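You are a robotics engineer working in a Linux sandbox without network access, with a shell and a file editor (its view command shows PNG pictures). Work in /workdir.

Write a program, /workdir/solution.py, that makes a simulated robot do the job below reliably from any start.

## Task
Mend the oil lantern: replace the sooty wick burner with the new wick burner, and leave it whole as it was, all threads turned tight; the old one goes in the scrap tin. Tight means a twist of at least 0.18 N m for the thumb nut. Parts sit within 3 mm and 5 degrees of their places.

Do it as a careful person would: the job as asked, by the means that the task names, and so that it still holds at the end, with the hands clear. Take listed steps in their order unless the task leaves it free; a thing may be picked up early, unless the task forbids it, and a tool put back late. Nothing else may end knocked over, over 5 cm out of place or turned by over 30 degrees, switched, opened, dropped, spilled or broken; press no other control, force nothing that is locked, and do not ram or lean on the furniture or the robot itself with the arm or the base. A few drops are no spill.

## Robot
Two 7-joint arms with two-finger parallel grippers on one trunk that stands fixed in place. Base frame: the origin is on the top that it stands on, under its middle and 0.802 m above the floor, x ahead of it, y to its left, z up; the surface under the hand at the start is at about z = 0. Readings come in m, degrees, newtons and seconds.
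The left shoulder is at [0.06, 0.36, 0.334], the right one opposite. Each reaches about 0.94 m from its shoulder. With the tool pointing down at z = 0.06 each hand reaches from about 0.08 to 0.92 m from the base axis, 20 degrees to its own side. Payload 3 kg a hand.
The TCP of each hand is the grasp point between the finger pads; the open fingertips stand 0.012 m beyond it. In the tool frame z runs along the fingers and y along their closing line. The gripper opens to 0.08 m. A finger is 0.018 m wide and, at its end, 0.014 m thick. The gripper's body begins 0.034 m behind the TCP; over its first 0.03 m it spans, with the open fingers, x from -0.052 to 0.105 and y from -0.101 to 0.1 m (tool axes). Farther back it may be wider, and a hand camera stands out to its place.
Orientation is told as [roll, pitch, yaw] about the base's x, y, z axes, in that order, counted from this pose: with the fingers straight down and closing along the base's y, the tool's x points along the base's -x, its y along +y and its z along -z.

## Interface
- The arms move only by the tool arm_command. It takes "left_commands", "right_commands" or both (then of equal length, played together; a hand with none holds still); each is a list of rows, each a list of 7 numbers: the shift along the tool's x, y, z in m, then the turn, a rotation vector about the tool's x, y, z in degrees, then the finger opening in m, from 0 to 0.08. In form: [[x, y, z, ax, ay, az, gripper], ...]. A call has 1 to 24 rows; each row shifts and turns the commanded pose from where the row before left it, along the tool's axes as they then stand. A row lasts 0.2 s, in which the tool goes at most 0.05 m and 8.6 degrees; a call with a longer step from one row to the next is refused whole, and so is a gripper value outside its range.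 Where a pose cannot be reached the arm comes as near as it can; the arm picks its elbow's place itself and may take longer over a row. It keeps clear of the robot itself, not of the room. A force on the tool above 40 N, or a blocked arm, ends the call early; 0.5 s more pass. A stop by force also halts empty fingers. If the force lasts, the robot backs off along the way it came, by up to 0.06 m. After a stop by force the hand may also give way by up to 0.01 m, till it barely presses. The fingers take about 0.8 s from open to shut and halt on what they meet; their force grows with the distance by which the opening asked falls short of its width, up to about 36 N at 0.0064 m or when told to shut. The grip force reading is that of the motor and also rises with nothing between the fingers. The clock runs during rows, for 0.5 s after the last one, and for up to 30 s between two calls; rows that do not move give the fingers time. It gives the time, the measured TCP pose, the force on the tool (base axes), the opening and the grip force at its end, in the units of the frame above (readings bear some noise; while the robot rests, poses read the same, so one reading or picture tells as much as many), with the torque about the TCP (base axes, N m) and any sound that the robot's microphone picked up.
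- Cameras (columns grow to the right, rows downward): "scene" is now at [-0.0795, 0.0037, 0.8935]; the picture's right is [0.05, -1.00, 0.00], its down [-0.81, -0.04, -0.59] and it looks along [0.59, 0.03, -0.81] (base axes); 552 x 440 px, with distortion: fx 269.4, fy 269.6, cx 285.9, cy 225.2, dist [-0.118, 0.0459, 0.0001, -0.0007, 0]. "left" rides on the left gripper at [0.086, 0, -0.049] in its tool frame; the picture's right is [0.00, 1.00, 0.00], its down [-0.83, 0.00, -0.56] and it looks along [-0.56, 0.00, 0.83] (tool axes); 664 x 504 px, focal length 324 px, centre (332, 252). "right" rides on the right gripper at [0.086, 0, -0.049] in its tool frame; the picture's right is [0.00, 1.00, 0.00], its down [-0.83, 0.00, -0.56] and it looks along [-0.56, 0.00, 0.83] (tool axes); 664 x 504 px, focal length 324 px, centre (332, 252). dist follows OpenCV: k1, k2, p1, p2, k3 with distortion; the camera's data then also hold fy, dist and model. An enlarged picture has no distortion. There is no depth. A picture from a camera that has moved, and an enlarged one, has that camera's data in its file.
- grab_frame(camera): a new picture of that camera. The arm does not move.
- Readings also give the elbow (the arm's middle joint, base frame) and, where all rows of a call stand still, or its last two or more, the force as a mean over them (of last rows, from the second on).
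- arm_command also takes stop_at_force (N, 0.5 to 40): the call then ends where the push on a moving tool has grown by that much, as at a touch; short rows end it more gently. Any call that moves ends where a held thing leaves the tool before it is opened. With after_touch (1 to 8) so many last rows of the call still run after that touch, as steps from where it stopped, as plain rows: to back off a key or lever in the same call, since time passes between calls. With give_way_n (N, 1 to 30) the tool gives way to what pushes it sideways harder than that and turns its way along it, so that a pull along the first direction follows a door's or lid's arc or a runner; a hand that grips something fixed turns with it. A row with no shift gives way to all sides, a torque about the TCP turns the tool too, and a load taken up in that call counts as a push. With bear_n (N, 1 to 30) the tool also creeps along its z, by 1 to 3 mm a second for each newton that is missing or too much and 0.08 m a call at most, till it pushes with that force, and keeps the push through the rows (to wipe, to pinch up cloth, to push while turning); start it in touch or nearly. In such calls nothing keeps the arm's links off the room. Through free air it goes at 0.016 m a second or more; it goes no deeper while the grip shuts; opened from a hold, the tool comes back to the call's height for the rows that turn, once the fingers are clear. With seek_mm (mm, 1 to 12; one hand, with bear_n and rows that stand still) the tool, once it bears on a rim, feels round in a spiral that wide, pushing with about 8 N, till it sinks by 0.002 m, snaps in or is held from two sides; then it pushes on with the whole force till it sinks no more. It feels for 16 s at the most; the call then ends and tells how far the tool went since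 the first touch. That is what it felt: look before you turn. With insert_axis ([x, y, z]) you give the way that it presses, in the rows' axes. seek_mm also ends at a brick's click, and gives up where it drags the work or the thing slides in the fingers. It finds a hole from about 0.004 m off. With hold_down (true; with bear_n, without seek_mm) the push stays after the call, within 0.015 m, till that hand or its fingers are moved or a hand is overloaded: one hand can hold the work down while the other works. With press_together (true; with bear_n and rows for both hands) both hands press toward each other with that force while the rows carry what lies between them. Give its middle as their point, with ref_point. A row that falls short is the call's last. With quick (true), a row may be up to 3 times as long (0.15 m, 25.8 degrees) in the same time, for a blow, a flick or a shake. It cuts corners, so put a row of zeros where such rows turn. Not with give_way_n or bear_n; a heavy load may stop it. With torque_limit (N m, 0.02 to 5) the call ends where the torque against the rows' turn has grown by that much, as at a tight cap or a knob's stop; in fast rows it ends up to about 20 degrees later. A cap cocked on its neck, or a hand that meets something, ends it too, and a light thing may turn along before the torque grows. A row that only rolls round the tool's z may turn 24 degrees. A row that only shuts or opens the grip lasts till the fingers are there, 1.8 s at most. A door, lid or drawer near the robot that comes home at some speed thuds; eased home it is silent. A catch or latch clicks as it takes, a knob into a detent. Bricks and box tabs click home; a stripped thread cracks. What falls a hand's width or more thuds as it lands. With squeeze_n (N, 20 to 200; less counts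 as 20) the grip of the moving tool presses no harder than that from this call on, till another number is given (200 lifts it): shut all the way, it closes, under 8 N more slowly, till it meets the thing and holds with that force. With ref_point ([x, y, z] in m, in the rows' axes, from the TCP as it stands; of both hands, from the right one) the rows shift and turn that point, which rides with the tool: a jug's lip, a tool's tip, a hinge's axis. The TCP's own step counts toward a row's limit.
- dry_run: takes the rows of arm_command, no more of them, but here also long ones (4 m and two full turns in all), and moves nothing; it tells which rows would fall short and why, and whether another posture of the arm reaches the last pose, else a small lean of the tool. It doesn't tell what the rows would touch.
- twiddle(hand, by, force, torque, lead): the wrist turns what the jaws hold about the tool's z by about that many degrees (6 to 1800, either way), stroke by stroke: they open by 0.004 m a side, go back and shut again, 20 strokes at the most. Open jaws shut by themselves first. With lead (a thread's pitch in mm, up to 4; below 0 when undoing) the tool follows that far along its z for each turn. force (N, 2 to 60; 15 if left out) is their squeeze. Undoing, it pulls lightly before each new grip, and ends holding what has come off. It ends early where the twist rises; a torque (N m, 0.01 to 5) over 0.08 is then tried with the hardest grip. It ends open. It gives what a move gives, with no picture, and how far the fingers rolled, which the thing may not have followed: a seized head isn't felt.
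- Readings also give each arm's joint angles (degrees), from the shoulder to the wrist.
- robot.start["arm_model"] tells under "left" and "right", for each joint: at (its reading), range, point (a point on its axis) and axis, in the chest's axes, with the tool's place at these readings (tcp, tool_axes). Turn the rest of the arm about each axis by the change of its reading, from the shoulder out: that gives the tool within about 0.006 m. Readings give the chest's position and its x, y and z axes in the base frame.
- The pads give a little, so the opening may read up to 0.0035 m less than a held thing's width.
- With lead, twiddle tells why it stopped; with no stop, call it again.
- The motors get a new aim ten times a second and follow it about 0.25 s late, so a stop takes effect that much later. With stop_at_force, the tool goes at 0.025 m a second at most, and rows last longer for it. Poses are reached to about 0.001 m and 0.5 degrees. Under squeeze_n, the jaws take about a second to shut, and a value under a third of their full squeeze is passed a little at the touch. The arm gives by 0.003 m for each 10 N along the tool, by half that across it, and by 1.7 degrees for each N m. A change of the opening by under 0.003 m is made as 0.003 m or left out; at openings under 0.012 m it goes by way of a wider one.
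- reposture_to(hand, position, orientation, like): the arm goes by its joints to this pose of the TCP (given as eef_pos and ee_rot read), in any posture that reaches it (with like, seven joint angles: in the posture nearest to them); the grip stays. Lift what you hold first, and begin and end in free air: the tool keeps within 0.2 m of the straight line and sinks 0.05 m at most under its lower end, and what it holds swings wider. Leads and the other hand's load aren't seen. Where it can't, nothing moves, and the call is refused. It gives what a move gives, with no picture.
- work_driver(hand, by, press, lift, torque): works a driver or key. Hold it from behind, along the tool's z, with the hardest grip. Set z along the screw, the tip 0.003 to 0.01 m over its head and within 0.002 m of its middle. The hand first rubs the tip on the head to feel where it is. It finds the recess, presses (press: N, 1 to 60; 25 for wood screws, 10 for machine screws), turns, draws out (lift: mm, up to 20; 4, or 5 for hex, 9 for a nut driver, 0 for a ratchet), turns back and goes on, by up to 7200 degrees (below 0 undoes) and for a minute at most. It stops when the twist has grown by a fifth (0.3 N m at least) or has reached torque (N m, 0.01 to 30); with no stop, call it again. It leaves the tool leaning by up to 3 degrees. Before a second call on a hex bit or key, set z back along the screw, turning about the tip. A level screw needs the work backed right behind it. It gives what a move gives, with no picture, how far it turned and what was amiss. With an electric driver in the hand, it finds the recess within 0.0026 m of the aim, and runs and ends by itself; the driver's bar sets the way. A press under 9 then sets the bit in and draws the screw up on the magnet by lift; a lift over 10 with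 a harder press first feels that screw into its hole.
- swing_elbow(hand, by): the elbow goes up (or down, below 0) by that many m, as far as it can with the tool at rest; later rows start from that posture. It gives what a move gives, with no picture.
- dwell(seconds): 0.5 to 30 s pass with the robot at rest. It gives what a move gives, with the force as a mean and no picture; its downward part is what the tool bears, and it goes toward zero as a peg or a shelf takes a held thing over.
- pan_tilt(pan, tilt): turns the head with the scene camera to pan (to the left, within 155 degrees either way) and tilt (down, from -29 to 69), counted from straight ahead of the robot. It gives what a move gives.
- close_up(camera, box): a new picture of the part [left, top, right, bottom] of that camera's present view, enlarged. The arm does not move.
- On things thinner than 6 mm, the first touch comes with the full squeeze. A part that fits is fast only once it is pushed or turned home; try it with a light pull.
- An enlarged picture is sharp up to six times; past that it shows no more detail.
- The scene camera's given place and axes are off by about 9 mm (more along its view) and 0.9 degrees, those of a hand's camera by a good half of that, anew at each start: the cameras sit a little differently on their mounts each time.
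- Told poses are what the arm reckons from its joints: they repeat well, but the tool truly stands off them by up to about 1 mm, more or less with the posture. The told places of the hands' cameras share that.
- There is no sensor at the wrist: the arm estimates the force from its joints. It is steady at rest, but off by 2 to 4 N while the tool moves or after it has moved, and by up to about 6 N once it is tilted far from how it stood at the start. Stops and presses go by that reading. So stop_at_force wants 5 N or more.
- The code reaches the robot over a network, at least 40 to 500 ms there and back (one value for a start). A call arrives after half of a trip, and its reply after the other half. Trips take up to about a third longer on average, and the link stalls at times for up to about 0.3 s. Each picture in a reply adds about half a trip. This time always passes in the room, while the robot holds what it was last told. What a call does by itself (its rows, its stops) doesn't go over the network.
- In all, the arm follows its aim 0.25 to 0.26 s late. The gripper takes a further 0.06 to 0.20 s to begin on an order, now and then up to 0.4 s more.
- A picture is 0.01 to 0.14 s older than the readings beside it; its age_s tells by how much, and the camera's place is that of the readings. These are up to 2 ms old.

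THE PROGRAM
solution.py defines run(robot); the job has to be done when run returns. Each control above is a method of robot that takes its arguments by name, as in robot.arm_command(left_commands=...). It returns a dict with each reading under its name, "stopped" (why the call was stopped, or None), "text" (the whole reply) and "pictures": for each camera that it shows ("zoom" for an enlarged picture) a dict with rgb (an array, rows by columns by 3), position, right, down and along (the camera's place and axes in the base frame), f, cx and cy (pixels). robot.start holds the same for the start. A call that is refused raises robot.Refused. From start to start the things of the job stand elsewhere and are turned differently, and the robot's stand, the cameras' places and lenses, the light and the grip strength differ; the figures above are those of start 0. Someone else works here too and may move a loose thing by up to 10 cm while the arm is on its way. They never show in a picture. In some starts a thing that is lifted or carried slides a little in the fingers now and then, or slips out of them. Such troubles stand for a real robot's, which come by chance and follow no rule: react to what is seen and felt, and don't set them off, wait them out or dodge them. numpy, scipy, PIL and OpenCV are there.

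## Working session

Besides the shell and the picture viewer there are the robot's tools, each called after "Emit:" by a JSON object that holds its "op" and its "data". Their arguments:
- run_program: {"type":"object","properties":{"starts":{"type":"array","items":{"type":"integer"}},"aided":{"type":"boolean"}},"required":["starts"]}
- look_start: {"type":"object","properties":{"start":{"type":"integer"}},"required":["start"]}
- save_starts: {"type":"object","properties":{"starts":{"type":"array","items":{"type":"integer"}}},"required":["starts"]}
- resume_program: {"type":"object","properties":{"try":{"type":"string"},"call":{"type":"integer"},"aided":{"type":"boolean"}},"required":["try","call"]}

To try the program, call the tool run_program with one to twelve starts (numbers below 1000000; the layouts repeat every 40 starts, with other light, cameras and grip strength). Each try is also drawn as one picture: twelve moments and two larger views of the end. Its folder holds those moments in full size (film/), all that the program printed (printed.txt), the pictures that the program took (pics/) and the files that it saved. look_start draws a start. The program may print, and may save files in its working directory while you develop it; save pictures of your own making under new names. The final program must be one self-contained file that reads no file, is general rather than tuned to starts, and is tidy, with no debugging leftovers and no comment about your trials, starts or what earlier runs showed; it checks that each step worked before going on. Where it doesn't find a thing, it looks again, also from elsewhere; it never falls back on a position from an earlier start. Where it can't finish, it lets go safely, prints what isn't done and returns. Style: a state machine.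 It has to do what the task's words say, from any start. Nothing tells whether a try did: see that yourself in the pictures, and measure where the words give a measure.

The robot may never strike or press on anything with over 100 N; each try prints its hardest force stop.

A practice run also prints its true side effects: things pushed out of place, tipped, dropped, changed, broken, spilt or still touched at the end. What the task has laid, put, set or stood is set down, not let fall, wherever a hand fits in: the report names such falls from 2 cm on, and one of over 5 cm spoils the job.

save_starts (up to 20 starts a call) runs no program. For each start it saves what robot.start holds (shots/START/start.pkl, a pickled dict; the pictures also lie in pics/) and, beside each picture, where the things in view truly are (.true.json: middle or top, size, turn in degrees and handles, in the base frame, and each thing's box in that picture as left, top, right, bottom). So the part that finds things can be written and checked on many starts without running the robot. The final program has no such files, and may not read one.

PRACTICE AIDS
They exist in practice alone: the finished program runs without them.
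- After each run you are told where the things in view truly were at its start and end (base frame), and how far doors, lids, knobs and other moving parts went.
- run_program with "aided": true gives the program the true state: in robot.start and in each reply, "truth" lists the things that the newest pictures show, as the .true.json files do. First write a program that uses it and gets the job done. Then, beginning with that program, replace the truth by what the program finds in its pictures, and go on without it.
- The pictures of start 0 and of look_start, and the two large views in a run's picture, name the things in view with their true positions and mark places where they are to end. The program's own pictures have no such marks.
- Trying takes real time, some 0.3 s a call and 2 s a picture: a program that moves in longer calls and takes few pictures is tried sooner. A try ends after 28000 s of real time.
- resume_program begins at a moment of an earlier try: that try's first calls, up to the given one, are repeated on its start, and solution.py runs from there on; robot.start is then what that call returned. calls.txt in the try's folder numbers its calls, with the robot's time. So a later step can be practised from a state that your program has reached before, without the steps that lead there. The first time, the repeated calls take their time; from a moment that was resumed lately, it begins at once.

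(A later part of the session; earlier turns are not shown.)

```bash
cd /workdir; mkdir -p v; cat > mont.py <<'E'
import sys,cv2,numpy as np
def mont(files,out,cols=3,scale=1.0,labels=None):
    ims=[cv2.imread(f) if isinstance(f,str) else f for f in files]
    ims=[cv2.resize(i,None,fx=scale,fy=scale,interpolation=cv2.INTER_AREA if scale<1 else cv2.INTER_CUBIC) for i in ims]
    h=max(i.shape[0] for i in ims);w=max(i.shape[1] for i in ims)
    rows=(len(ims)+cols-1)//cols
    M=np.zeros((rows*h,cols*w,3),np.uint8)
    for k,i in enumerate(ims):
        r,c=divmod(k,cols);M[r*h:r*h+i.shape[0],c*w:c*w+i.shape[1]]=i
        if labels: cv2.putText(M,str(labels[k]),(c*w+4,r*h+16),0,0.5,(0,255,255),1)
    cv2.imwrite(out,M)
if __name__=='__main__':
    out=sys.argv[1];cols=int(sys.argv[2]);sc=float(sys.argv[3]);f=sys.argv[4:]
    mont(f,out,cols,sc,['/'.join(x.split('/')[-3:]).replace('/pics','')[-34:] for x in f])
E
python3 mont.py v/m1.png 4 0.7 $(for i in $(seq 0 11); do echo shots/$i/pics/000_right.png; done); python3 mont.py v/m2.png 4 0.8 $(for i in $(seq 0 11); do echo shots/$i/pics/000_scene.png; done)
```

```text
(no output)
```

View /workdir/v/m1.png

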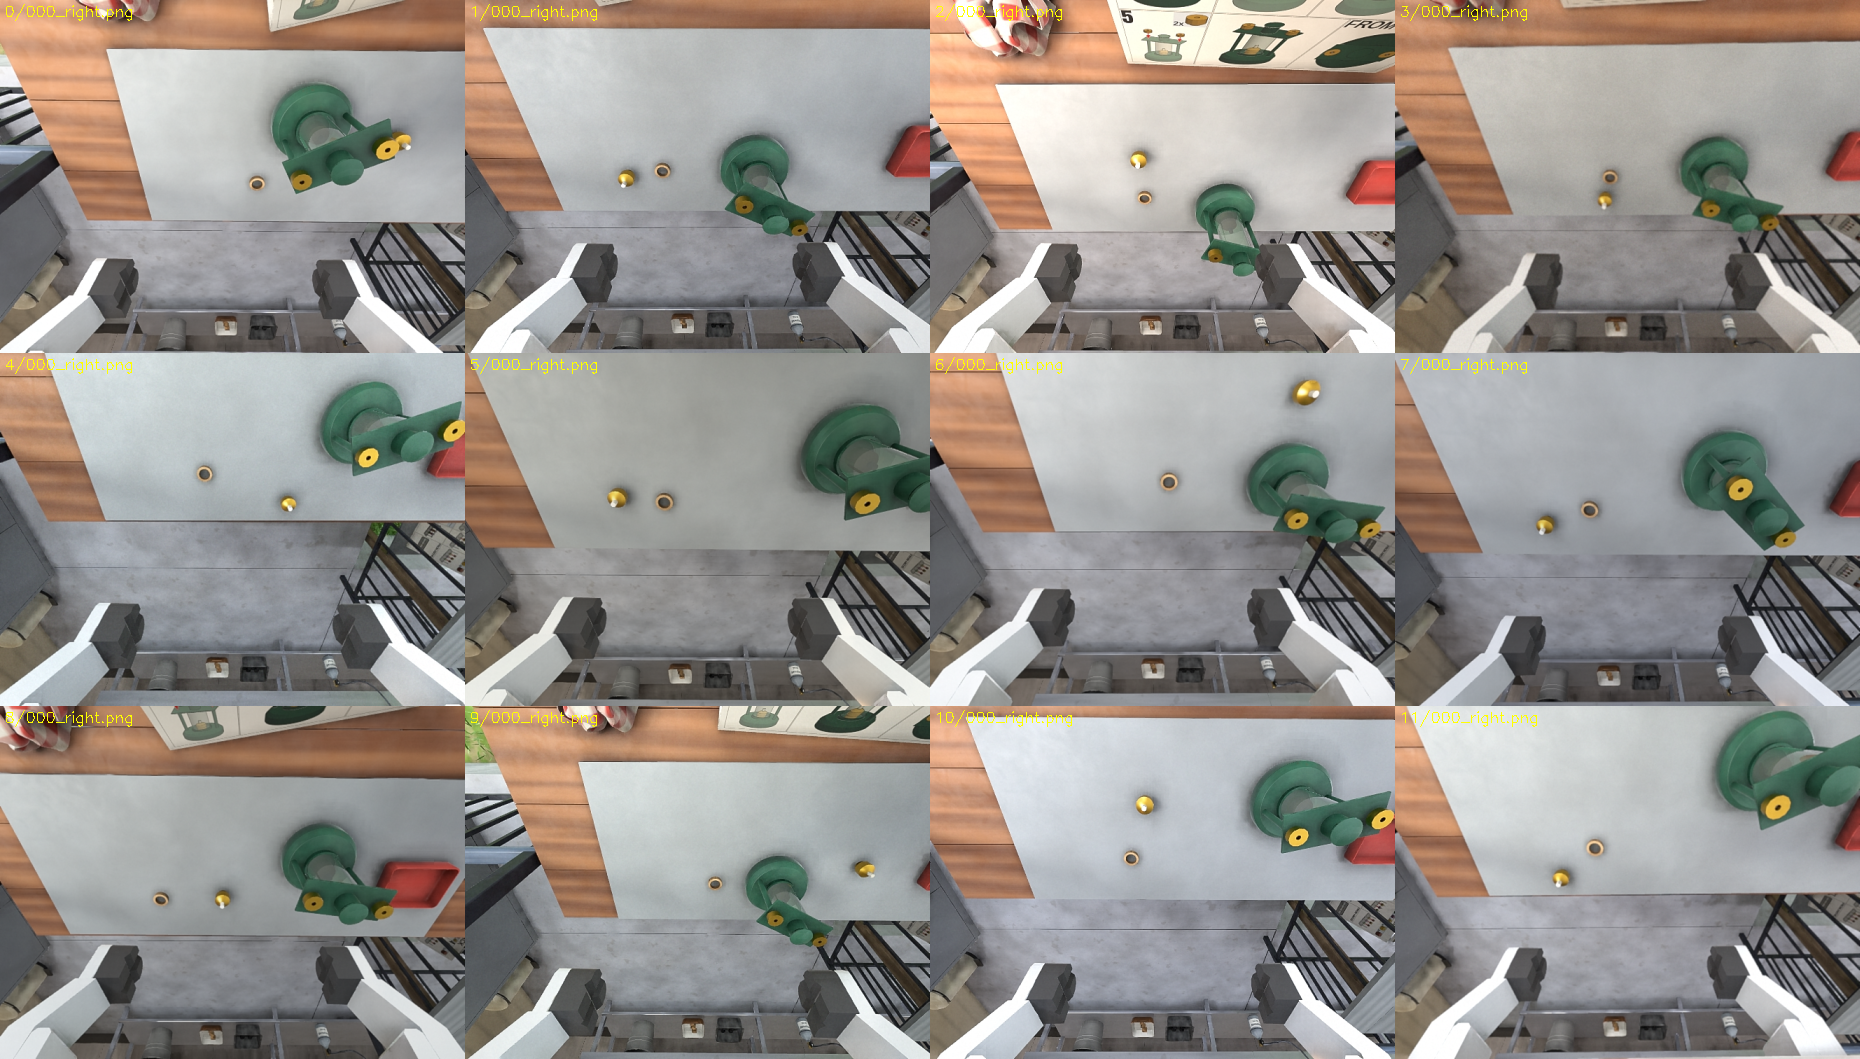

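View /workdir/v/m2.png

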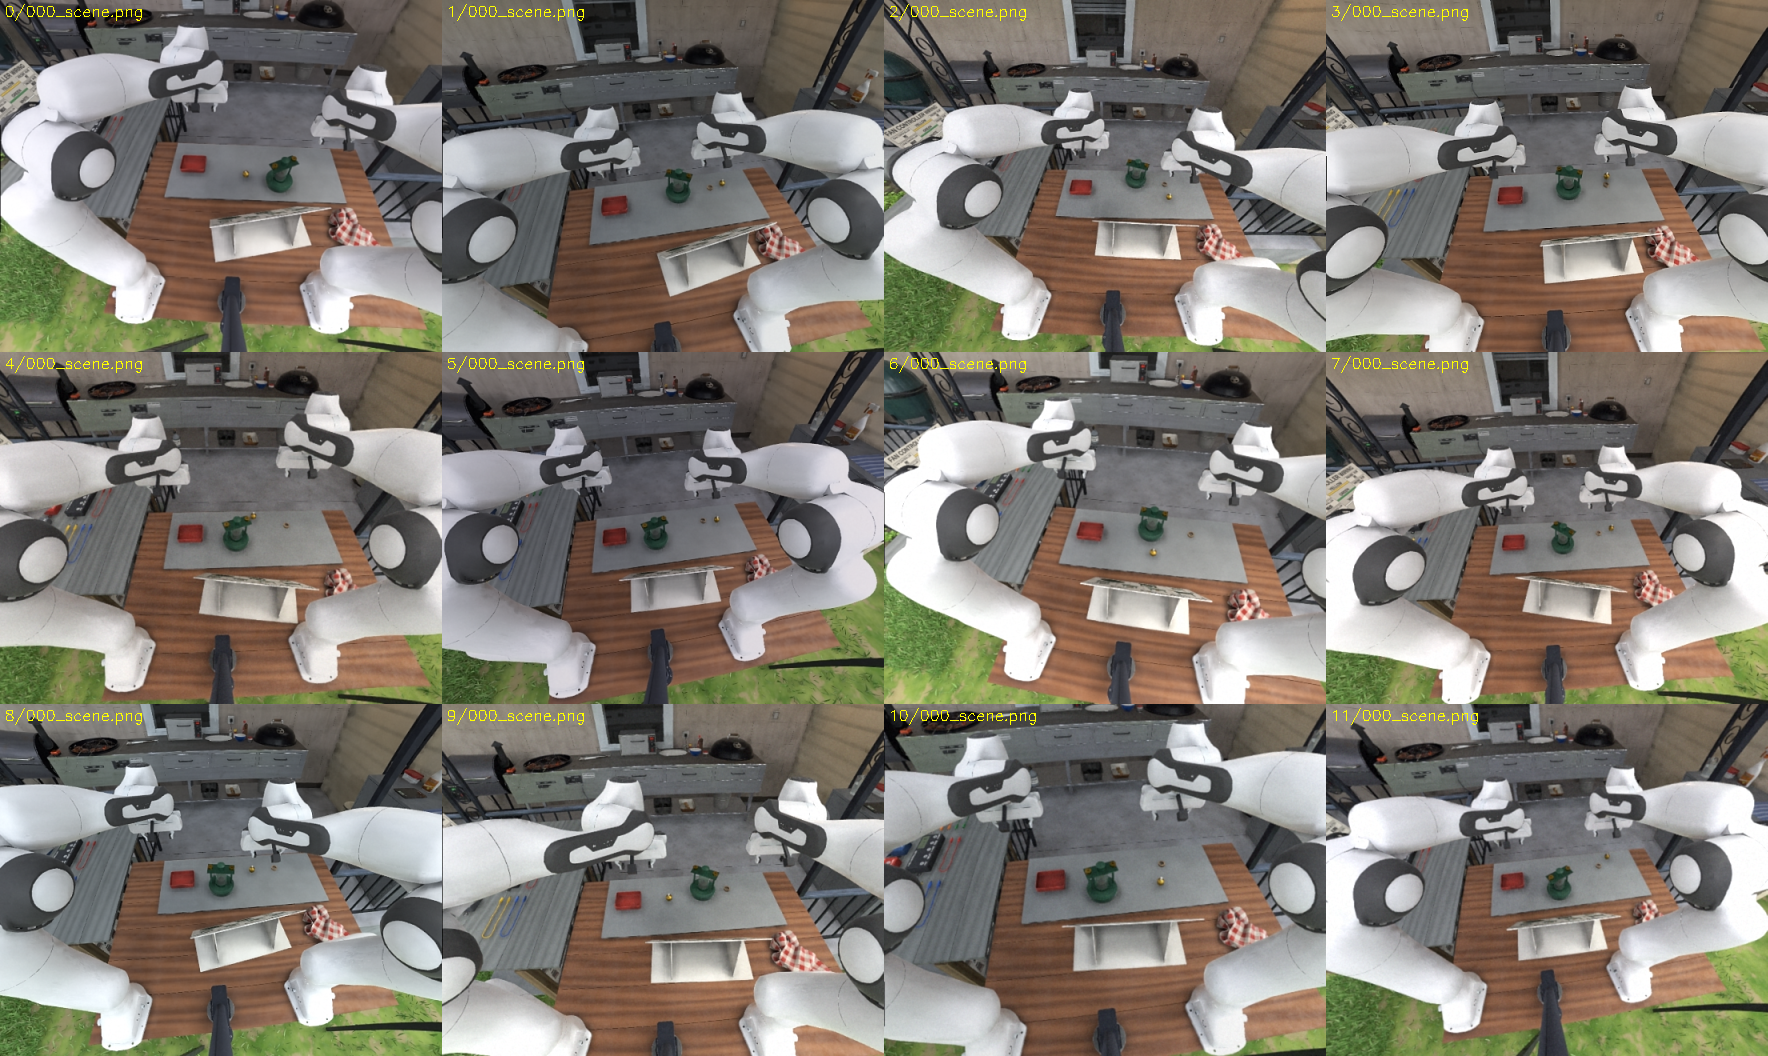

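```bash
cd /workdir; cat > lib0.py <<'E'
import numpy as np, cv2, pickle
from scipy.spatial.transform import Rotation as Rot
R0=np.diag([-1.,1.,-1.])
def ori(r,p,y): return Rot.from_euler('xyz',[r,p,y],degrees=True).as_matrix()@R0
def rpy(R): return Rot.from_matrix(R@R0).as_euler('xyz',degrees=True)
class Arm:
    def __init__(s,robot,side):
        s.r=robot;s.side=side;s.upd(robot.start);s.grip=0.08
    def upd(s,rep):
        s.rep=rep;s.p=np.array(rep[s.side+'_eef_pos']);s.R=ori(*rep[s.side+'_ee_rot'])
        return rep
    def rows(s,p,R,step=0.04,ang=8,grip=None):
        g=s.grip if grip is None else grip
        p=np.array(p,float);rv=Rot.from_matrix(s.R.T@R).as_rotvec(degrees=True)
        n=int(max(1,np.ceil(np.linalg.norm(p-s.p)/step),np.ceil(np.linalg.norm(rv)/ang)))
        out=[];Rc=s.R
        for i in range(n):
            out.append(list(Rc.T@(p-s.p)/n)+list(rv/n)+[g]);Rc=Rc@Rot.from_rotvec(rv/n,degrees=True).as_matrix()
        return [[float(x) for x in r] for r in out]
    def cmd(s,rows,**k):
        for i in range(0,len(rows),24):
            rep=s.upd(s.r.arm_command(**{s.side+'_commands':rows[i:i+24]},**k))
            s.grip=rows[-1][6]
            if rep['stopped']: print('STOPPED',rep['stopped']);break
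        return rep
    def go(s,p,R=None,step=0.04,grip=None,**k):
        R=s.R if R is None else R
        rep=s.cmd(s.rows(p,R,step,grip=grip),**k)
        print(s.side,'go',np.round(p,4),np.round(rpy(R),1),'->',s.p,rep[s.side+'_ee_rot'],'F',rep[s.side+'_ft_force'],'w',rep[s.side+'_width'],'q',rep[s.side+'_joint angles'])
        return rep
    def hold(s,g,n=1,**k):
        rep=s.cmd([[0,0,0,0,0,0,g]]*n,**k)
        print(s.side,'grip',g,'->',s.p,rep[s.side+'_ee_rot'],'F',rep[s.side+'_ft_force'],'w',rep[s.side+'_width'],rep[s.side+'_grip_force'])
        return rep
def short(rep):
    return '\n'.join(l for l in rep['text'].split('\n') if not l.startswith(('chest','head','left_elbow','right_elbow')))
E
cat > e1.py <<'E'
def run(robot):
    A=Arm(robot,'right');L=Arm(robot,'left')
    rep=L.go([0.5,0.35,0.40],ori(0,0,0))
    print(rep['text'],rep.keys(),rep.get('pictures',{}).keys())
    A.go([0.56,-0.15,0.36],ori(0,0,90))
    robot.grab_frame(camera='right')
    A.go([0.56,-0.13,0.30],ori(0,20,175))
    r=robot.grab_frame(camera='right');print(r['text'],r.keys())
    r=robot.close_up(camera='right',box=[132,0,532,300]);print(r['text'],{k:(v.shape if k=='rgb' else v) for k,v in r['pictures']['zoom'].items()})
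    A.go([0.56,-0.13,0.25],ori(0,40,175))
    r=robot.grab_frame(camera='right')
    r=robot.close_up(camera='right',box=[132,0,532,300])
E
cat lib0.py e1.py > solution.py
```

```text
(no output)
```

Emit:
{"op": "run_program", "data": {"starts": [2], "aided": true}}

```text
start 2: the program ran to its end; ended at 12 s after 9 calls; force stops 0; side effects: none; picture: runs/004_start2/film.png
truly, at the start (base frame, m): lantern base middle [0.734, -0.133, 0.088], turned 72.0 degrees; new wick burner middle [0.595, -0.326, 0.033], turned 41.0 degrees; glass chimney middle [0.734, -0.133, 0.1], turned 72.0 degrees; lantern hood middle [0.734, -0.133, 0.17], turned 72.0 degrees; thumb nut middle [0.718, -0.182, 0.163], turned 72.0 degrees; thumb nut middle [0.75, -0.083, 0.163], turned 72.0 degrees; sooty wick burner middle [0.734, -0.133, 0.073], turned 72.0 degrees; scrap tin top [0.655, 0.21, 0.014], turned 90.0 degrees; lantern leaflet middle [0.334, -0.122, 0.133], turned 88.0 degrees; scrap tin middle [0.655, 0.21, 0.025], turned 90.0 degrees; grey work board middle [0.64, -0.12, 0.01], turned 90.0 degrees
truly, at the end (base frame, m): lantern base middle [0.734, -0.133, 0.088], turned 72.0 degrees; new wick burner middle [0.595, -0.326, 0.033], turned 41.0 degrees; glass chimney middle [0.734, -0.133, 0.1], turned 72.0 degrees; lantern hood middle [0.734, -0.133, 0.17], turned 72.0 degrees; thumb nut middle [0.718, -0.182, 0.163], turned 72.0 degrees; thumb nut middle [0.75, -0.083, 0.163], turned 72.0 degrees; sooty wick burner middle [0.734, -0.133, 0.073], turned 72.0 degrees; scrap tin top [0.655, 0.21, 0.014], turned 90.0 degrees; grey work board middle [0.64, -0.12, 0.01], turned 90.0 degrees; lantern leaflet middle [0.334, -0.122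, 0.133], turned 88.0 degrees; scrap tin middle [0.655, 0.21, 0.025], turned 90.0 degrees
left go [0.5  0.35 0.4 ] [0. 0. 0.] -> [0.4997 0.3504 0.4   ] [-0.2, -0.1, 0.0] F [1.3, 0.3, 1.1] w 0.08 q [8.0, -21.4, -6.0, 130.9, -2.2, 70.3, 3.1]
time_s: 1.9
left_eef_pos: [0.4997, 0.3504, 0.4]
left_ee_rot: [-0.2, -0.1, 0.0]
left_ft_force: [1.3, 0.3, 1.1]
left_wrist_torque: [0.0, 0.26, -0.18]
left_width: 0.08
left_grip_force: 0.0
left_joint angles: [8.0, -21.4, -6.0, 130.9, -2.2, 70.3, 3.1]
left_elbow: [0.0232, 0.3741, 0.6579]
right_eef_pos: [0.4507, -0.274, 0.3713]
right_ee_rot: [0.0, 0.0, 0.0]
right_ft_force: [-0.5, 0.5, -0.5]
right_wrist_torque: [-0.03, -0.07, -0.01]
right_width: 0.08
right_grip_force: 0.0
right_joint angles: [6.5, -27.8, 5.2, 140.6, 2.7, 67.1, 10.1]
right_elbow: [-0.0149, -0.3612, 0.652]
left joints allow a turn about the tool's z of: [260.0, -120.0]
chest position: [0.0001, -0.0, 0.334]
chest axes: [[1.0, 0.0001, 0.0], [-0.0001, 1.0, 0.0], [0.0, 0.0, 1.0]]
head pan, tilt: [1.1, 48.6] dict_keys(['stopped', 'text', 'time_s', 'left_eef_pos', 'left_ee_rot', 'left_ft_force', 'left_wrist_torque', 'left_width', 'left_grip_force', 'left_joint angles', 'left_elbow', 'right_eef_pos', 'right_ee_rot', 'right_ft_force', 'right_wrist_torque', 'right_width', 'right_grip_force', 'right_joint angles', 'right_elbow', "left joints allow a turn about the tool's z of", 'chest position', 'chest axes', 'head pan, tilt', 'truth', 'pictures']) dict_keys([])
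right go [ 0.56 -0.15  0.36] [ 0.  0. 90.] -> [ 0.5602 -0.1498  0.3593] [0.2, 0.1, 90.4] F [0.6, -0.5, 0.0] w 0.08 q [19.6, -1.9, 3.2, 116.6, 0.1, 65.4, -67.6]
right go [ 0.56 -0.13  0.3 ] [  0.  20. 175.] -> [ 0.5601 -0.1295  0.3006] [0.1, 20.3, 174.6] F [2.1, 0.1, -0.2] w 0.08 q [22.3, -4.2, 4.0, 133.9, -18.6, 34.3, -134.4]
taken dict_keys(['stopped', 'text', 'taken', 'truth', 'pictures'])
1.66 times; it has an f, cx and cy of its own {'position': array([ 0.6222, -0.1355,  0.3767]), 'right': array([-0.0952, -0.9955,  0.0012]), 'down': array([-0.9661,  0.0927,  0.2412]), 'along': array([-0.2402,  0.0219, -0.9705]), 'f': 537.2, 'cx': 332.0, 'cy': 418.3, 'age_s': 0.043, 'rgb': (504, 664, 3)}
right go [ 0.56 -0.13  0.25] [  0.  40. 175.] -> [ 0.5597 -0.1307  0.2493] [-0.3, 39.9, 174.8] F [0.4, -0.1, -0.4] w 0.08 q [16.9, 0.2, 5.6, 138.7, -75.9, 17.6, -83.0]
```

```bash
cd /workdir; ls runs/004_start2 runs/004_start2/pics; cat runs/004_start2/calls.txt | cut -c1-200; python3 mont.py v/m1.png 3 1.0 $(ls runs/004_start2/pics/*.png | tail -5)
```

```text
runs/004_start2:
calls.txt
film
film.png
pics
printed.txt
solution.py

runs/004_start2/pics:
000_left.json
000_left.png
000_right.json
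000_right.png
000_scene.json
000_scene.png
004_right.json
004_right.png
006_right.json
006_right.png
007_zoom.json
007_zoom.png
010_right.json
010_right.png
011_zoom.json
011_zoom.png
1 1.9 s arm_command
2 5.1 s arm_command
3 5.3 s grab_frame
4 8.5 s arm_command
5 8.7 s grab_frame
6 9.1 s close_up
7 10.9 s arm_command
8 11.1 s grab_frame
9 11.5 s close_up
```

View /workdir/v/m1.png

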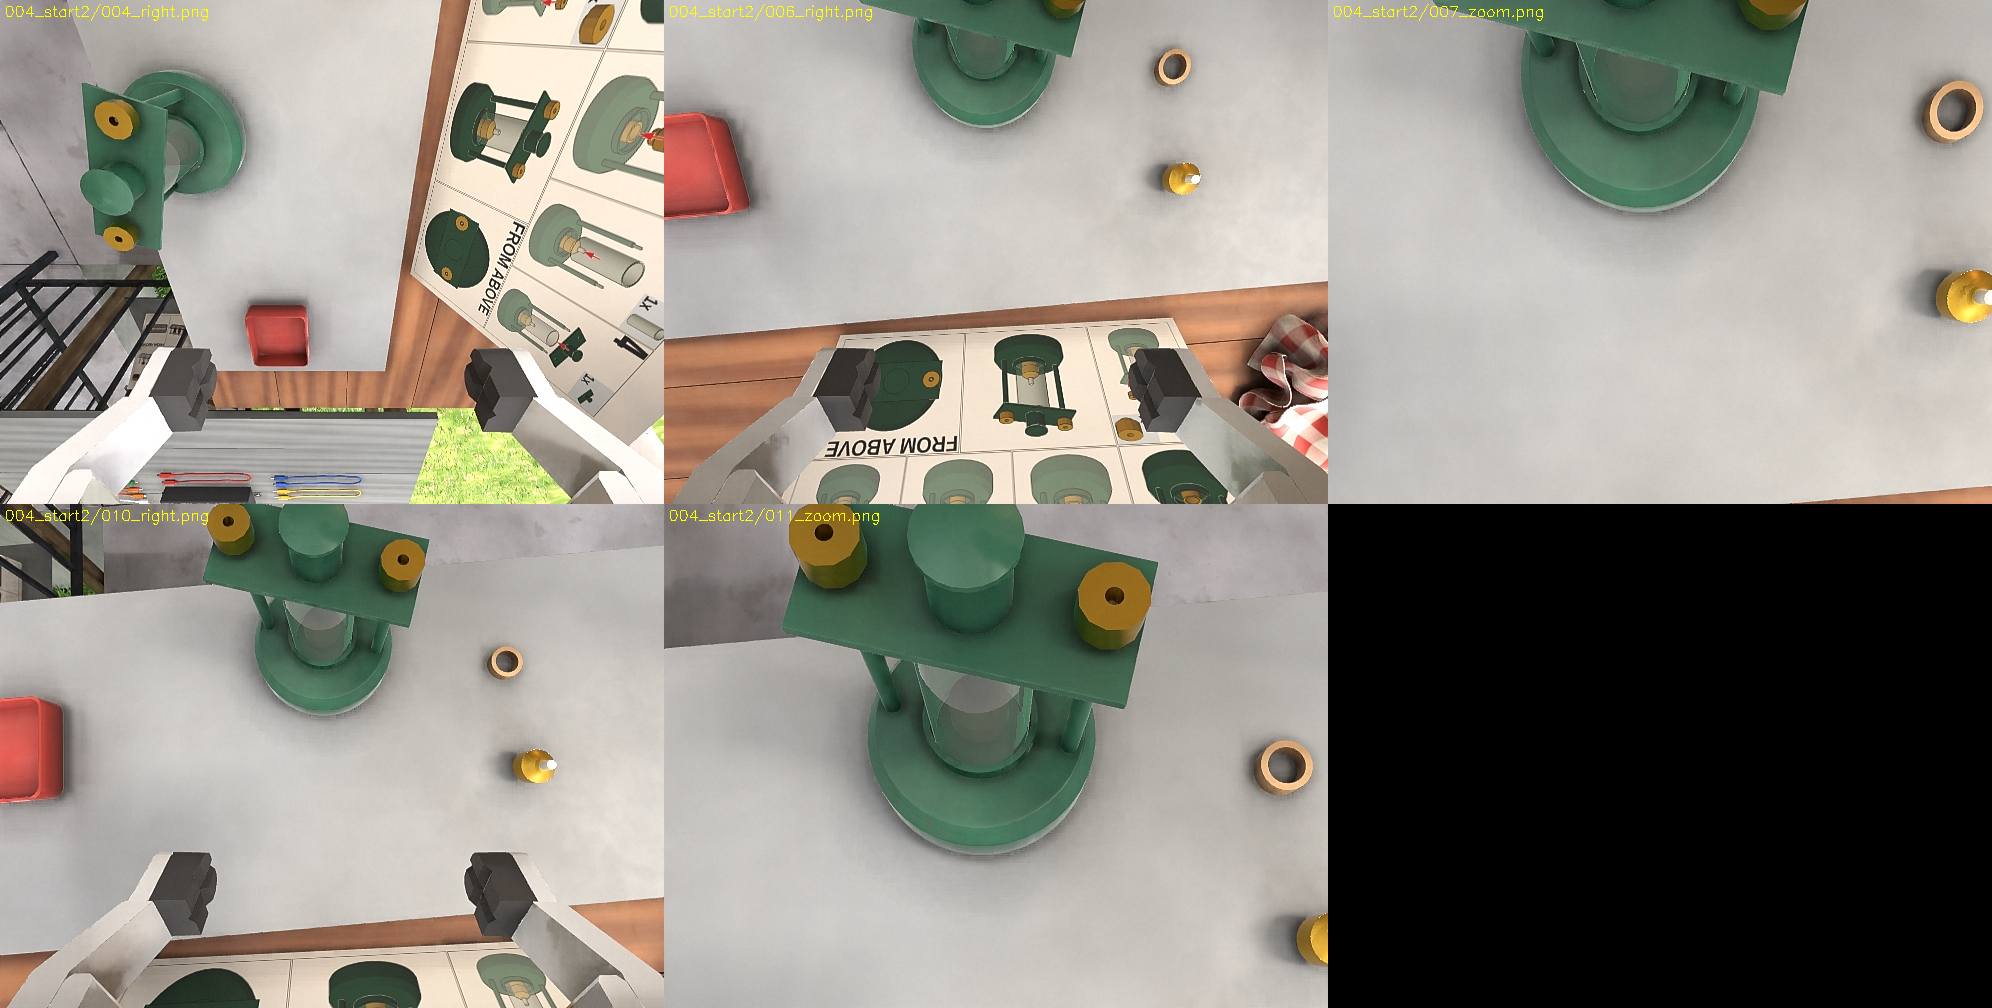

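```bash
cd /workdir; cat > e1.py <<'E'
def proj(pic,P):
    d=np.array(P)-pic['position'];z=d@pic['along']
    return pic['cx']+pic['f']*(d@pic['right'])/z,pic['cy']+pic['f']*(d@pic['down'])/z,z
def zoom(robot,P,size,cam='right'):
    pic=robot.grab_frame(camera=cam)['pictures'][cam]
    u,v,z=proj(pic,P);h=size/2*pic['f']/z;w=h*664/504
    box=[int(max(0,u-w)),int(max(0,v-h)),int(min(664,u+w)),int(min(504,v+h))]
    print(box)
    return robot.close_up(camera=cam,box=box)
def run(robot):
    A=Arm(robot,'right');L=Arm(robot,'left')
    rep=L.go([0.5,0.35,0.40],ori(0,0,0))
    A.go([0.56,-0.15,0.36],ori(0,0,90))
    A.go([0.58,-0.13,0.26],ori(0,-25,175))
    r=robot.grab_frame(camera='right')
    robot.close_up(camera='right',box=[132,130,352,300])
    robot.close_up(camera='right',box=[312,130,532,300])
    robot.close_up(camera='right',box=[112,250,352,430])
    robot.close_up(camera='right',box=[312,250,552,430])
    A.go([0.58,-0.2,0.3],ori(0,0,90))
    A.go([0.56,-0.33,0.2],ori(0,0,0))
    A.go([0.54,-0.326,0.06],ori(0,0,0))
    zoom(robot,[0.595,-0.326,0.033],0.07)
    A.go([0.62,-0.133,0.12],ori(0,-20,0))
    zoom(robot,[0.734,-0.133,0.08],0.1)
    zoom(robot,[0.734,-0.133,0.15],0.12)
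E
cat lib0.py e1.py > solution.py
```

```text
(no output)
```

Emit:
{"op": "run_program", "data": {"starts": [2], "aided": true}}

```text
start 2: the program ran to its end; ended at 22 s after 18 calls; force stops 0; side effects: none; picture: runs/005_start2/film.png
truly, at the start (base frame, m): lantern base middle [0.734, -0.133, 0.088], turned 72.0 degrees; new wick burner middle [0.595, -0.326, 0.033], turned 41.0 degrees; glass chimney middle [0.734, -0.133, 0.1], turned 72.0 degrees; lantern hood middle [0.734, -0.133, 0.17], turned 72.0 degrees; thumb nut middle [0.718, -0.182, 0.163], turned 72.0 degrees; thumb nut middle [0.75, -0.083, 0.163], turned 72.0 degrees; sooty wick burner middle [0.734, -0.133, 0.073], turned 72.0 degrees; scrap tin top [0.655, 0.21, 0.014], turned 90.0 degrees; lantern leaflet middle [0.334, -0.122, 0.133], turned 88.0 degrees; scrap tin middle [0.655, 0.21, 0.025], turned 90.0 degrees; grey work board middle [0.64, -0.12, 0.01], turned 90.0 degrees
truly, at the end (base frame, m): lantern base middle [0.734, -0.133, 0.088], turned 72.0 degrees; new wick burner middle [0.595, -0.326, 0.033], turned 41.0 degrees; glass chimney middle [0.734, -0.133, 0.1], turned 72.0 degrees; lantern hood middle [0.734, -0.133, 0.17], turned 72.0 degrees; thumb nut middle [0.718, -0.182, 0.163], turned 72.0 degrees; thumb nut middle [0.75, -0.083, 0.163], turned 72.0 degrees; sooty wick burner middle [0.734, -0.133, 0.073], turned 72.0 degrees; scrap tin top [0.655, 0.21, 0.014], turned 90.0 degrees; grey work board middle [0.64, -0.12, 0.01], turned 90.0 degrees; lantern leaflet middle [0.334, -0.122, 0.133], turned 88.0 degrees; scrap tin middle [0.655, 0.21, 0.025], turned 90.0 degrees
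left go [0.5  0.35 0.4 ] [0. 0. 0.] -> [0.5    0.3501 0.4002] [-0.1, 0.0, 0.0] F [1.3, 0.1, 0.8] w 0.08 q [8.0, -21.3, -5.9, 130.8, -2.2, 70.3, 3.2]
right go [ 0.56 -0.15  0.36] [ 0.  0. 90.] -> [ 0.5604 -0.1493  0.3588] [0.3, 0.1, 90.3] F [0.3, -0.9, 0.5] w 0.08 q [19.6, -1.8, 3.2, 116.6, 0.1, 65.5, -67.6]
right go [ 0.58 -0.13  0.26] [  0. -25. 175.] -> [ 0.5805 -0.1308  0.2608] [-0.1, -24.5, 174.8] F [0.7, -1.7, 0.4] w 0.08 q [14.0, 20.8, 7.1, 98.9, 8.3, 82.6, -156.4]
right go [ 0.58 -0.2   0.3 ] [ 0.  0. 90.] -> [ 0.5793 -0.2003  0.3001] [0.1, -0.2, 89.9] F [1.0, 1.1, 0.0] w 0.08 q [16.6, 1.2, 0.4, 122.0, 0.3, 56.9, -73.0]
right go [ 0.56 -0.33  0.2 ] [0. 0. 0.] -> [ 0.5602 -0.3299  0.1999] [0.1, 0.0, -0.3] F [0.9, 0.6, 1.2] w 0.08 q [10.1, 3.3, -6.6, 136.1, 0.8, 40.7, 3.2]
right go [ 0.54  -0.326  0.06 ] [0. 0. 0.] -> [ 0.5394 -0.3268  0.0604] [-0.4, 0.2, 0.4] F [1.2, -0.8, 0.7] w 0.08 q [11.8, 20.4, -6.8, 140.1, 5.9, 19.9, -0.5]
[228, 341, 435, 499]
right go [ 0.62  -0.133  0.12 ] [  0. -20.   0.] -> [ 0.6202 -0.1328  0.1211] [0.1, -19.9, -0.2] F [0.0, -1.5, 0.2] w 0.08 q [40.6, 24.9, -17.9, 128.1, -5.1, 10.0, 30.5]
[227, 293, 433, 450]
[176, 395, 485, 504]
```

```bash
cd /workdir; python3 - <<'E'
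import glob,cv2
from mont import mont
f=sorted(glob.glob('runs/005_start2/pics/*.png'))[3:]
ims=[cv2.imread(x)[::-1,::-1].copy() for x in f]
mont(ims[:5],'v/m1.png',3,1.0)
mont(ims[5:],'v/m2.png',3,1.0)
E
```

```text
(no output)
```

View /workdir/v/m1.png

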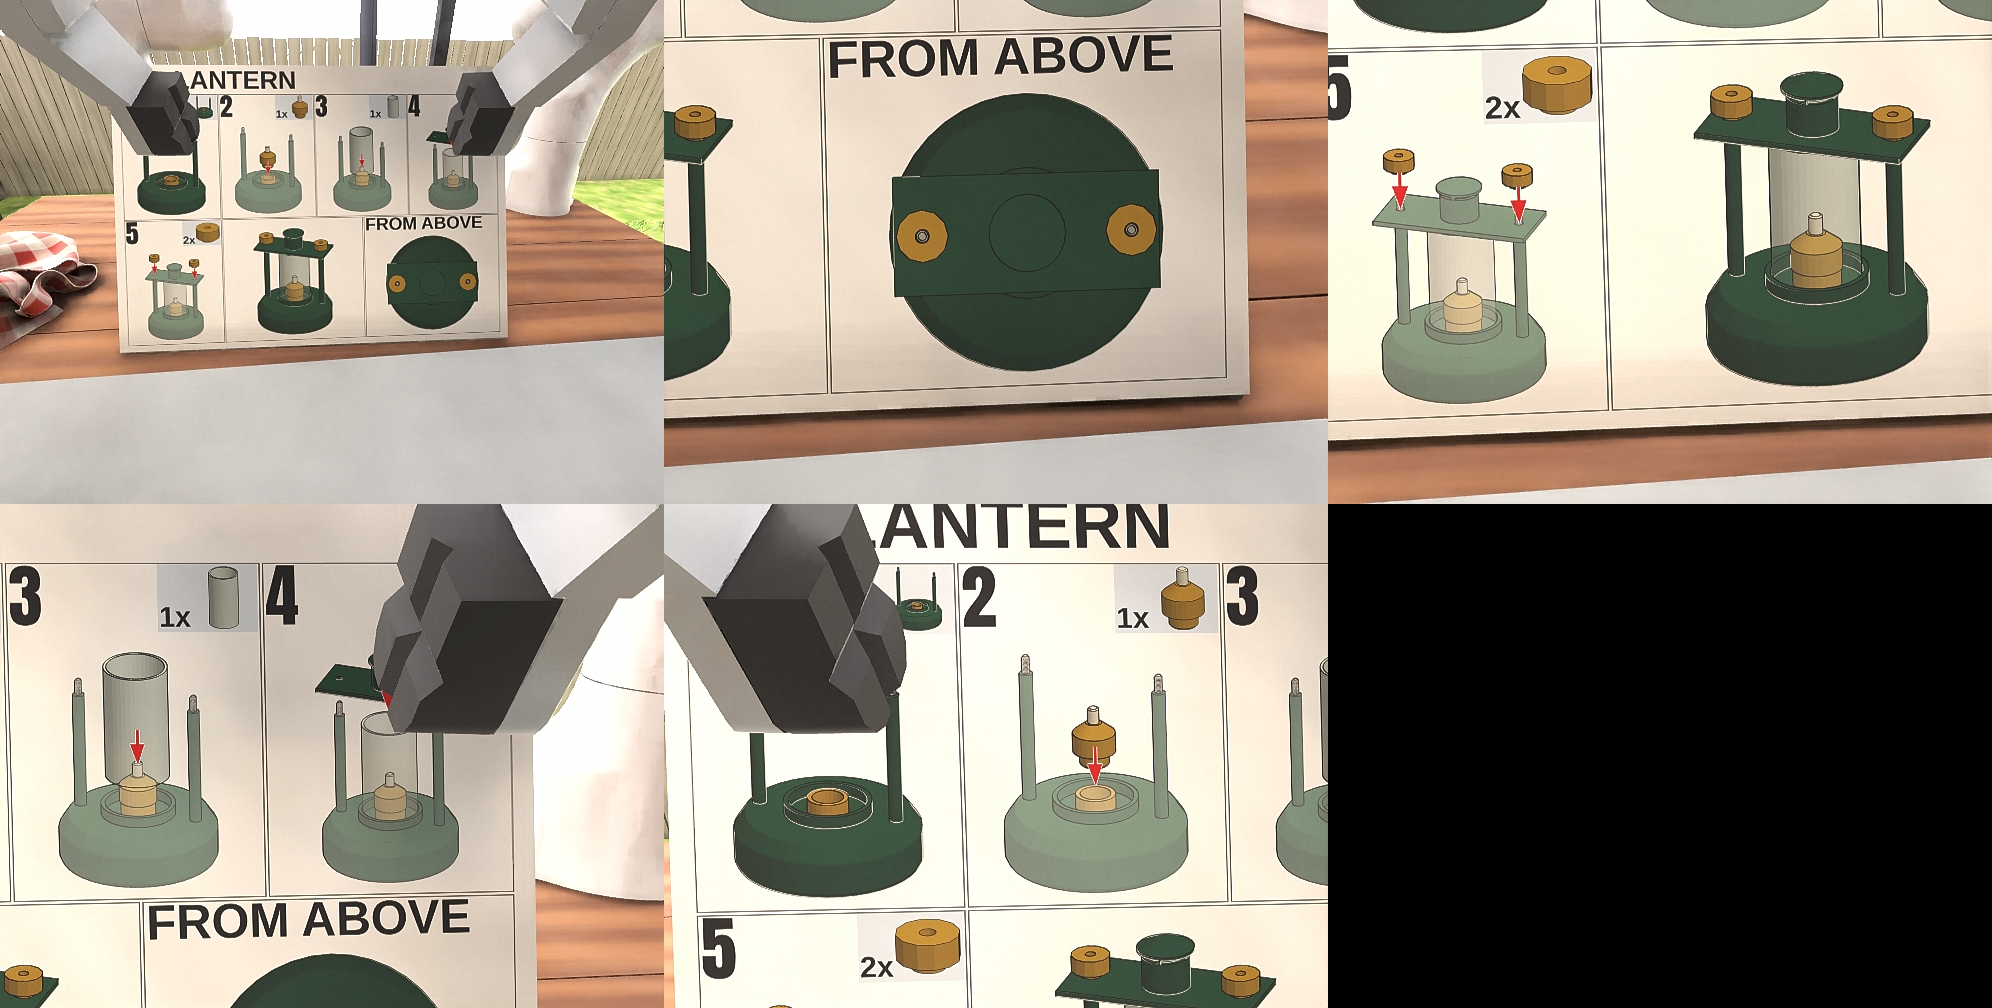

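View /workdir/v/m2.png

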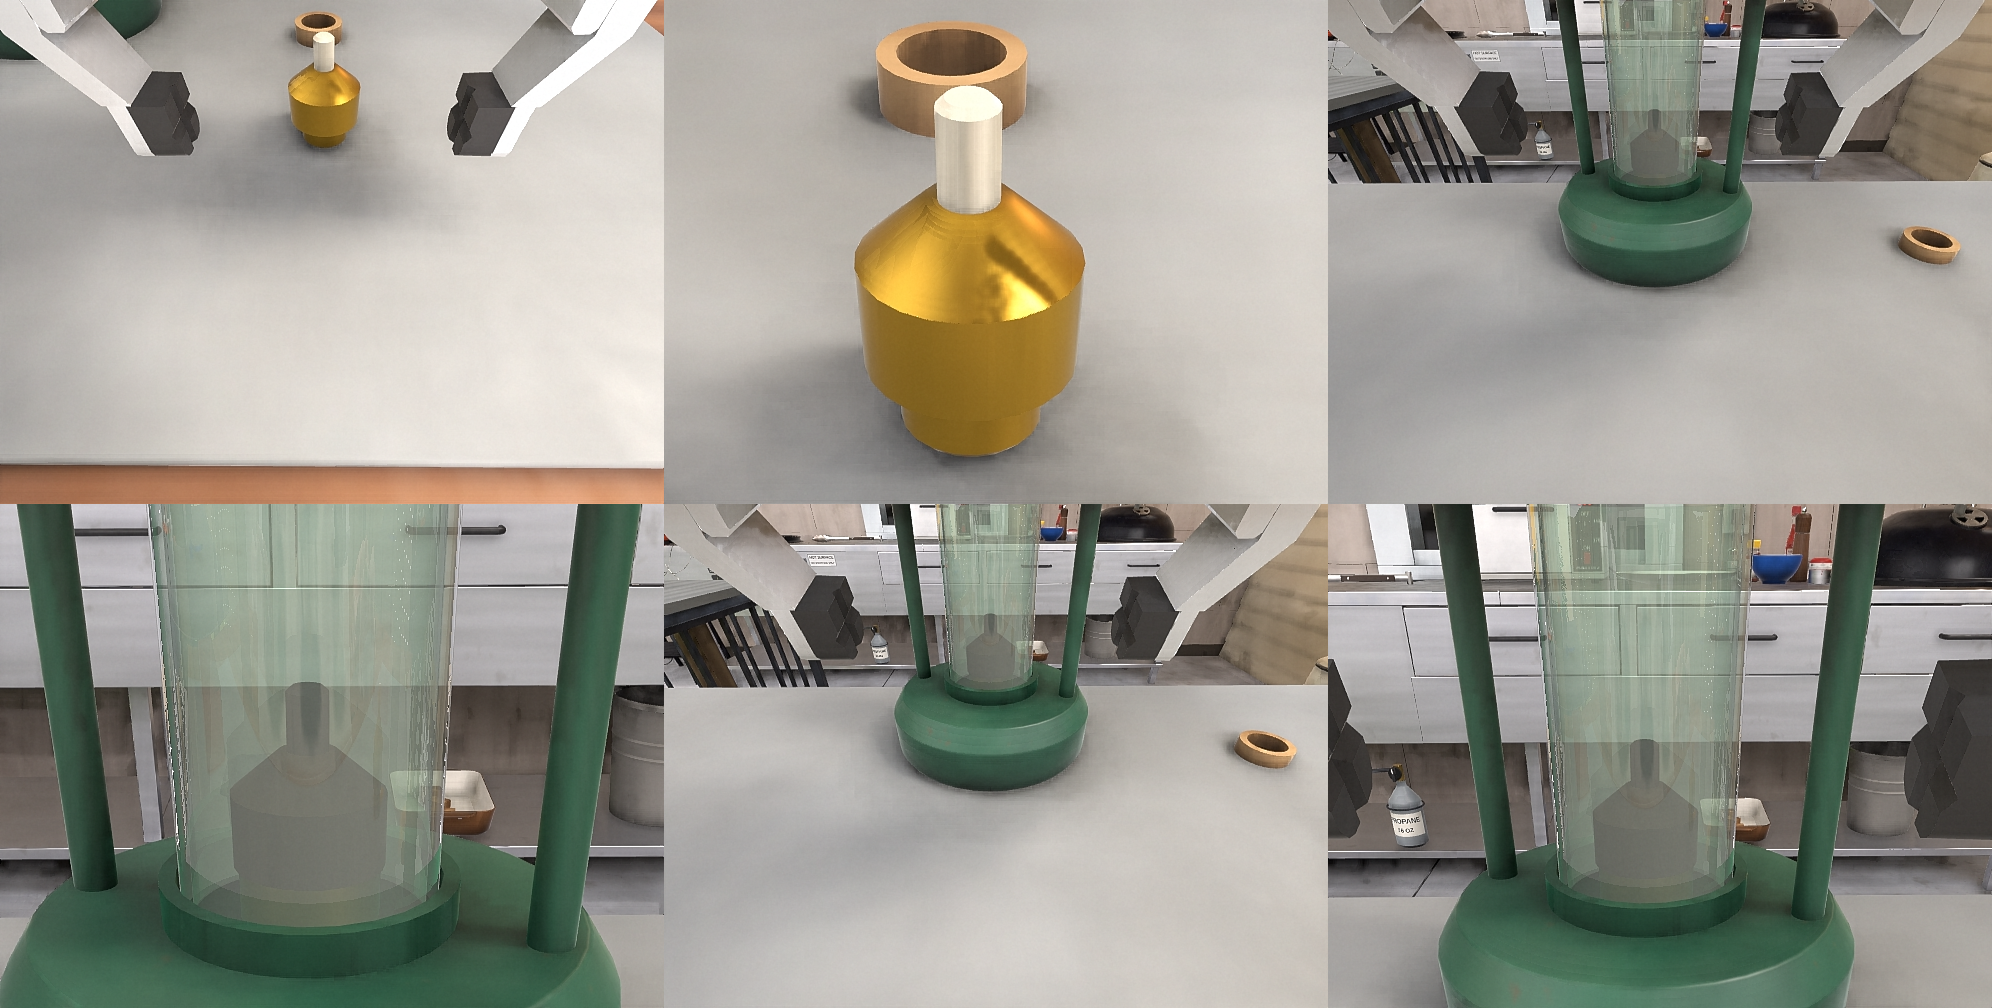

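```bash
cd /workdir; cat > e1.py <<'E'
def run(robot):
    A=Arm(robot,'right');L=Arm(robot,'left')
    L.go([0.55,0.25,0.40],ori(0,0,0))
    L.go([0.55,0.18,0.36],ori(0,-50,-90))
    A.go([0.55,-0.12,0.33],ori(0,0,0))
    for yaw in (0,45,90,-90):
        A.go([0.55,-0.12,0.33],ori(0,0,yaw))
        robot.grab_frame(camera='left')
        robot.close_up(camera='left',box=[182,170,482,398])
    A.go([0.55,-0.12,0.36],ori(0,0,90))
    A.go([0.55,-0.10,0.40],ori(0,-70,90))
    robot.grab_frame(camera='left')
    robot.close_up(camera='left',box=[152,170,512,443])
E
cat lib0.py e1.py > solution.py
```

```text
(no output)
```

Emit:
{"op": "run_program", "data": {"starts": [2], "aided": true}}

```text
start 2: the program ran to its end; ended at 28 s after 19 calls; force stops 0; side effects: none; picture: runs/006_start2/film.png
truly, at the start (base frame, m): lantern base middle [0.734, -0.133, 0.088], turned 72.0 degrees; new wick burner middle [0.595, -0.326, 0.033], turned 41.0 degrees; glass chimney middle [0.734, -0.133, 0.1], turned 72.0 degrees; lantern hood middle [0.734, -0.133, 0.17], turned 72.0 degrees; thumb nut middle [0.718, -0.182, 0.163], turned 72.0 degrees; thumb nut middle [0.75, -0.083, 0.163], turned 72.0 degrees; sooty wick burner middle [0.734, -0.133, 0.073], turned 72.0 degrees; scrap tin top [0.655, 0.21, 0.014], turned 90.0 degrees; lantern leaflet middle [0.334, -0.122, 0.133], turned 88.0 degrees; scrap tin middle [0.655, 0.21, 0.025], turned 90.0 degrees; grey work board middle [0.64, -0.12, 0.01], turned 90.0 degrees
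truly, at the end (base frame, m): lantern base middle [0.734, -0.133, 0.088], turned 72.0 degrees; new wick burner middle [0.595, -0.326, 0.033], turned 41.0 degrees; glass chimney middle [0.734, -0.133, 0.1], turned 72.0 degrees; lantern hood middle [0.734, -0.133, 0.17], turned 72.0 degrees; thumb nut middle [0.718, -0.182, 0.163], turned 72.0 degrees; thumb nut middle [0.75, -0.083, 0.163], turned 72.0 degrees; sooty wick burner middle [0.734, -0.133, 0.073], turned 72.0 degrees; scrap tin top [0.655, 0.21, 0.014], turned 90.0 degrees; lantern leaflet middle [0.334, -0.122, 0.133], turned 88.0 degrees; grey work board middle [0.64, -0.12, 0.01], turned 90.0 degrees; scrap tin middle [0.655, 0.21, 0.025], turned 90.0 degrees
left go [0.55 0.25 0.4 ] [0. 0. 0.] -> [0.5492 0.2499 0.4003] [-0.1, -0.1, 0.0] F [0.9, -0.5, 1.0] w 0.08 q [12.5, -10.4, 0.2, 120.2, 0.1, 70.1, 12.6]
left go [0.55 0.18 0.36] [ -0. -50. -90.] -> [0.5507 0.1804 0.3598] [-0.1, -50.0, -90.1] F [-1.5, 0.5, -0.7] w 0.08 q [30.3, -7.4, -23.3, 129.7, 54.3, 63.4, -111.7]
right go [ 0.55 -0.12  0.33] [0. 0. 0.] -> [ 0.5502 -0.1213  0.3296] [0.0, 0.0, 0.0] F [1.7, -0.4, 0.3] w 0.08 q [10.8, -0.3, 15.1, 119.2, 0.1, 61.0, 25.9]
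right go [ 0.55 -0.12  0.33] [0. 0. 0.] -> [ 0.55   -0.1189  0.3304] [0.0, 0.0, 0.0] F [1.7, -0.9, 0.0] w 0.08 q [10.9, -0.1, 15.3, 118.9, 0.0, 61.1, 26.2]
right go [ 0.55 -0.12  0.33] [ 0.  0. 45.] -> [ 0.5502 -0.1199  0.33  ] [0.1, 0.0, 45.1] F [1.5, -1.7, 0.2] w 0.08 q [11.0, -0.1, 15.1, 118.9, 0.1, 61.2, -19.0]
right go [ 0.55 -0.12  0.33] [ 0.  0. 90.] -> [ 0.5502 -0.1198  0.3299] [0.1, 0.1, 90.2] F [0.8, -1.7, 0.9] w 0.08 q [11.1, 0.0, 15.0, 118.9, 0.0, 61.3, -64.0]
right go [ 0.55 -0.12  0.33] [  0.   0. -90.] -> [ 0.5498 -0.1199  0.3296] [0.2, 0.2, -89.9] F [0.6, -1.3, -1.0] w 0.08 q [126.8, -56.3, -78.8, 114.9, -55.1, 84.8, -206.6]
right go [ 0.55 -0.12  0.36] [ 0.  0. 90.] -> [ 0.5492 -0.1197  0.3327] [0.2, 0.2, -77.0] F [1.0, -0.7, 0.1] w 0.08 q [143.6, -98.7, -58.5, 112.0, -86.4, 122.1, -208.7]
right go [ 0.55 -0.1   0.4 ] [  0. -70.  90.] -> [ 0.5477 -0.1186  0.3326] [0.7, 0.0, -77.0] F [1.3, -0.6, 0.6] w 0.08 q [143.5, -98.6, -58.6, 112.5, -86.6, 122.0, -208.5]
```

```bash
cd /workdir; python3 - <<'E'
import glob,cv2
from mont import mont
f=sorted(glob.glob('runs/006_start2/pics/*.png'))[3:]
ims=[cv2.imread(x)[::-1,::-1].copy() for x in f]
mont([ims[i] for i in (0,1,3,4,5,7)],'v/m1.png',3,1.0)
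E
```

```text
(no output)
```

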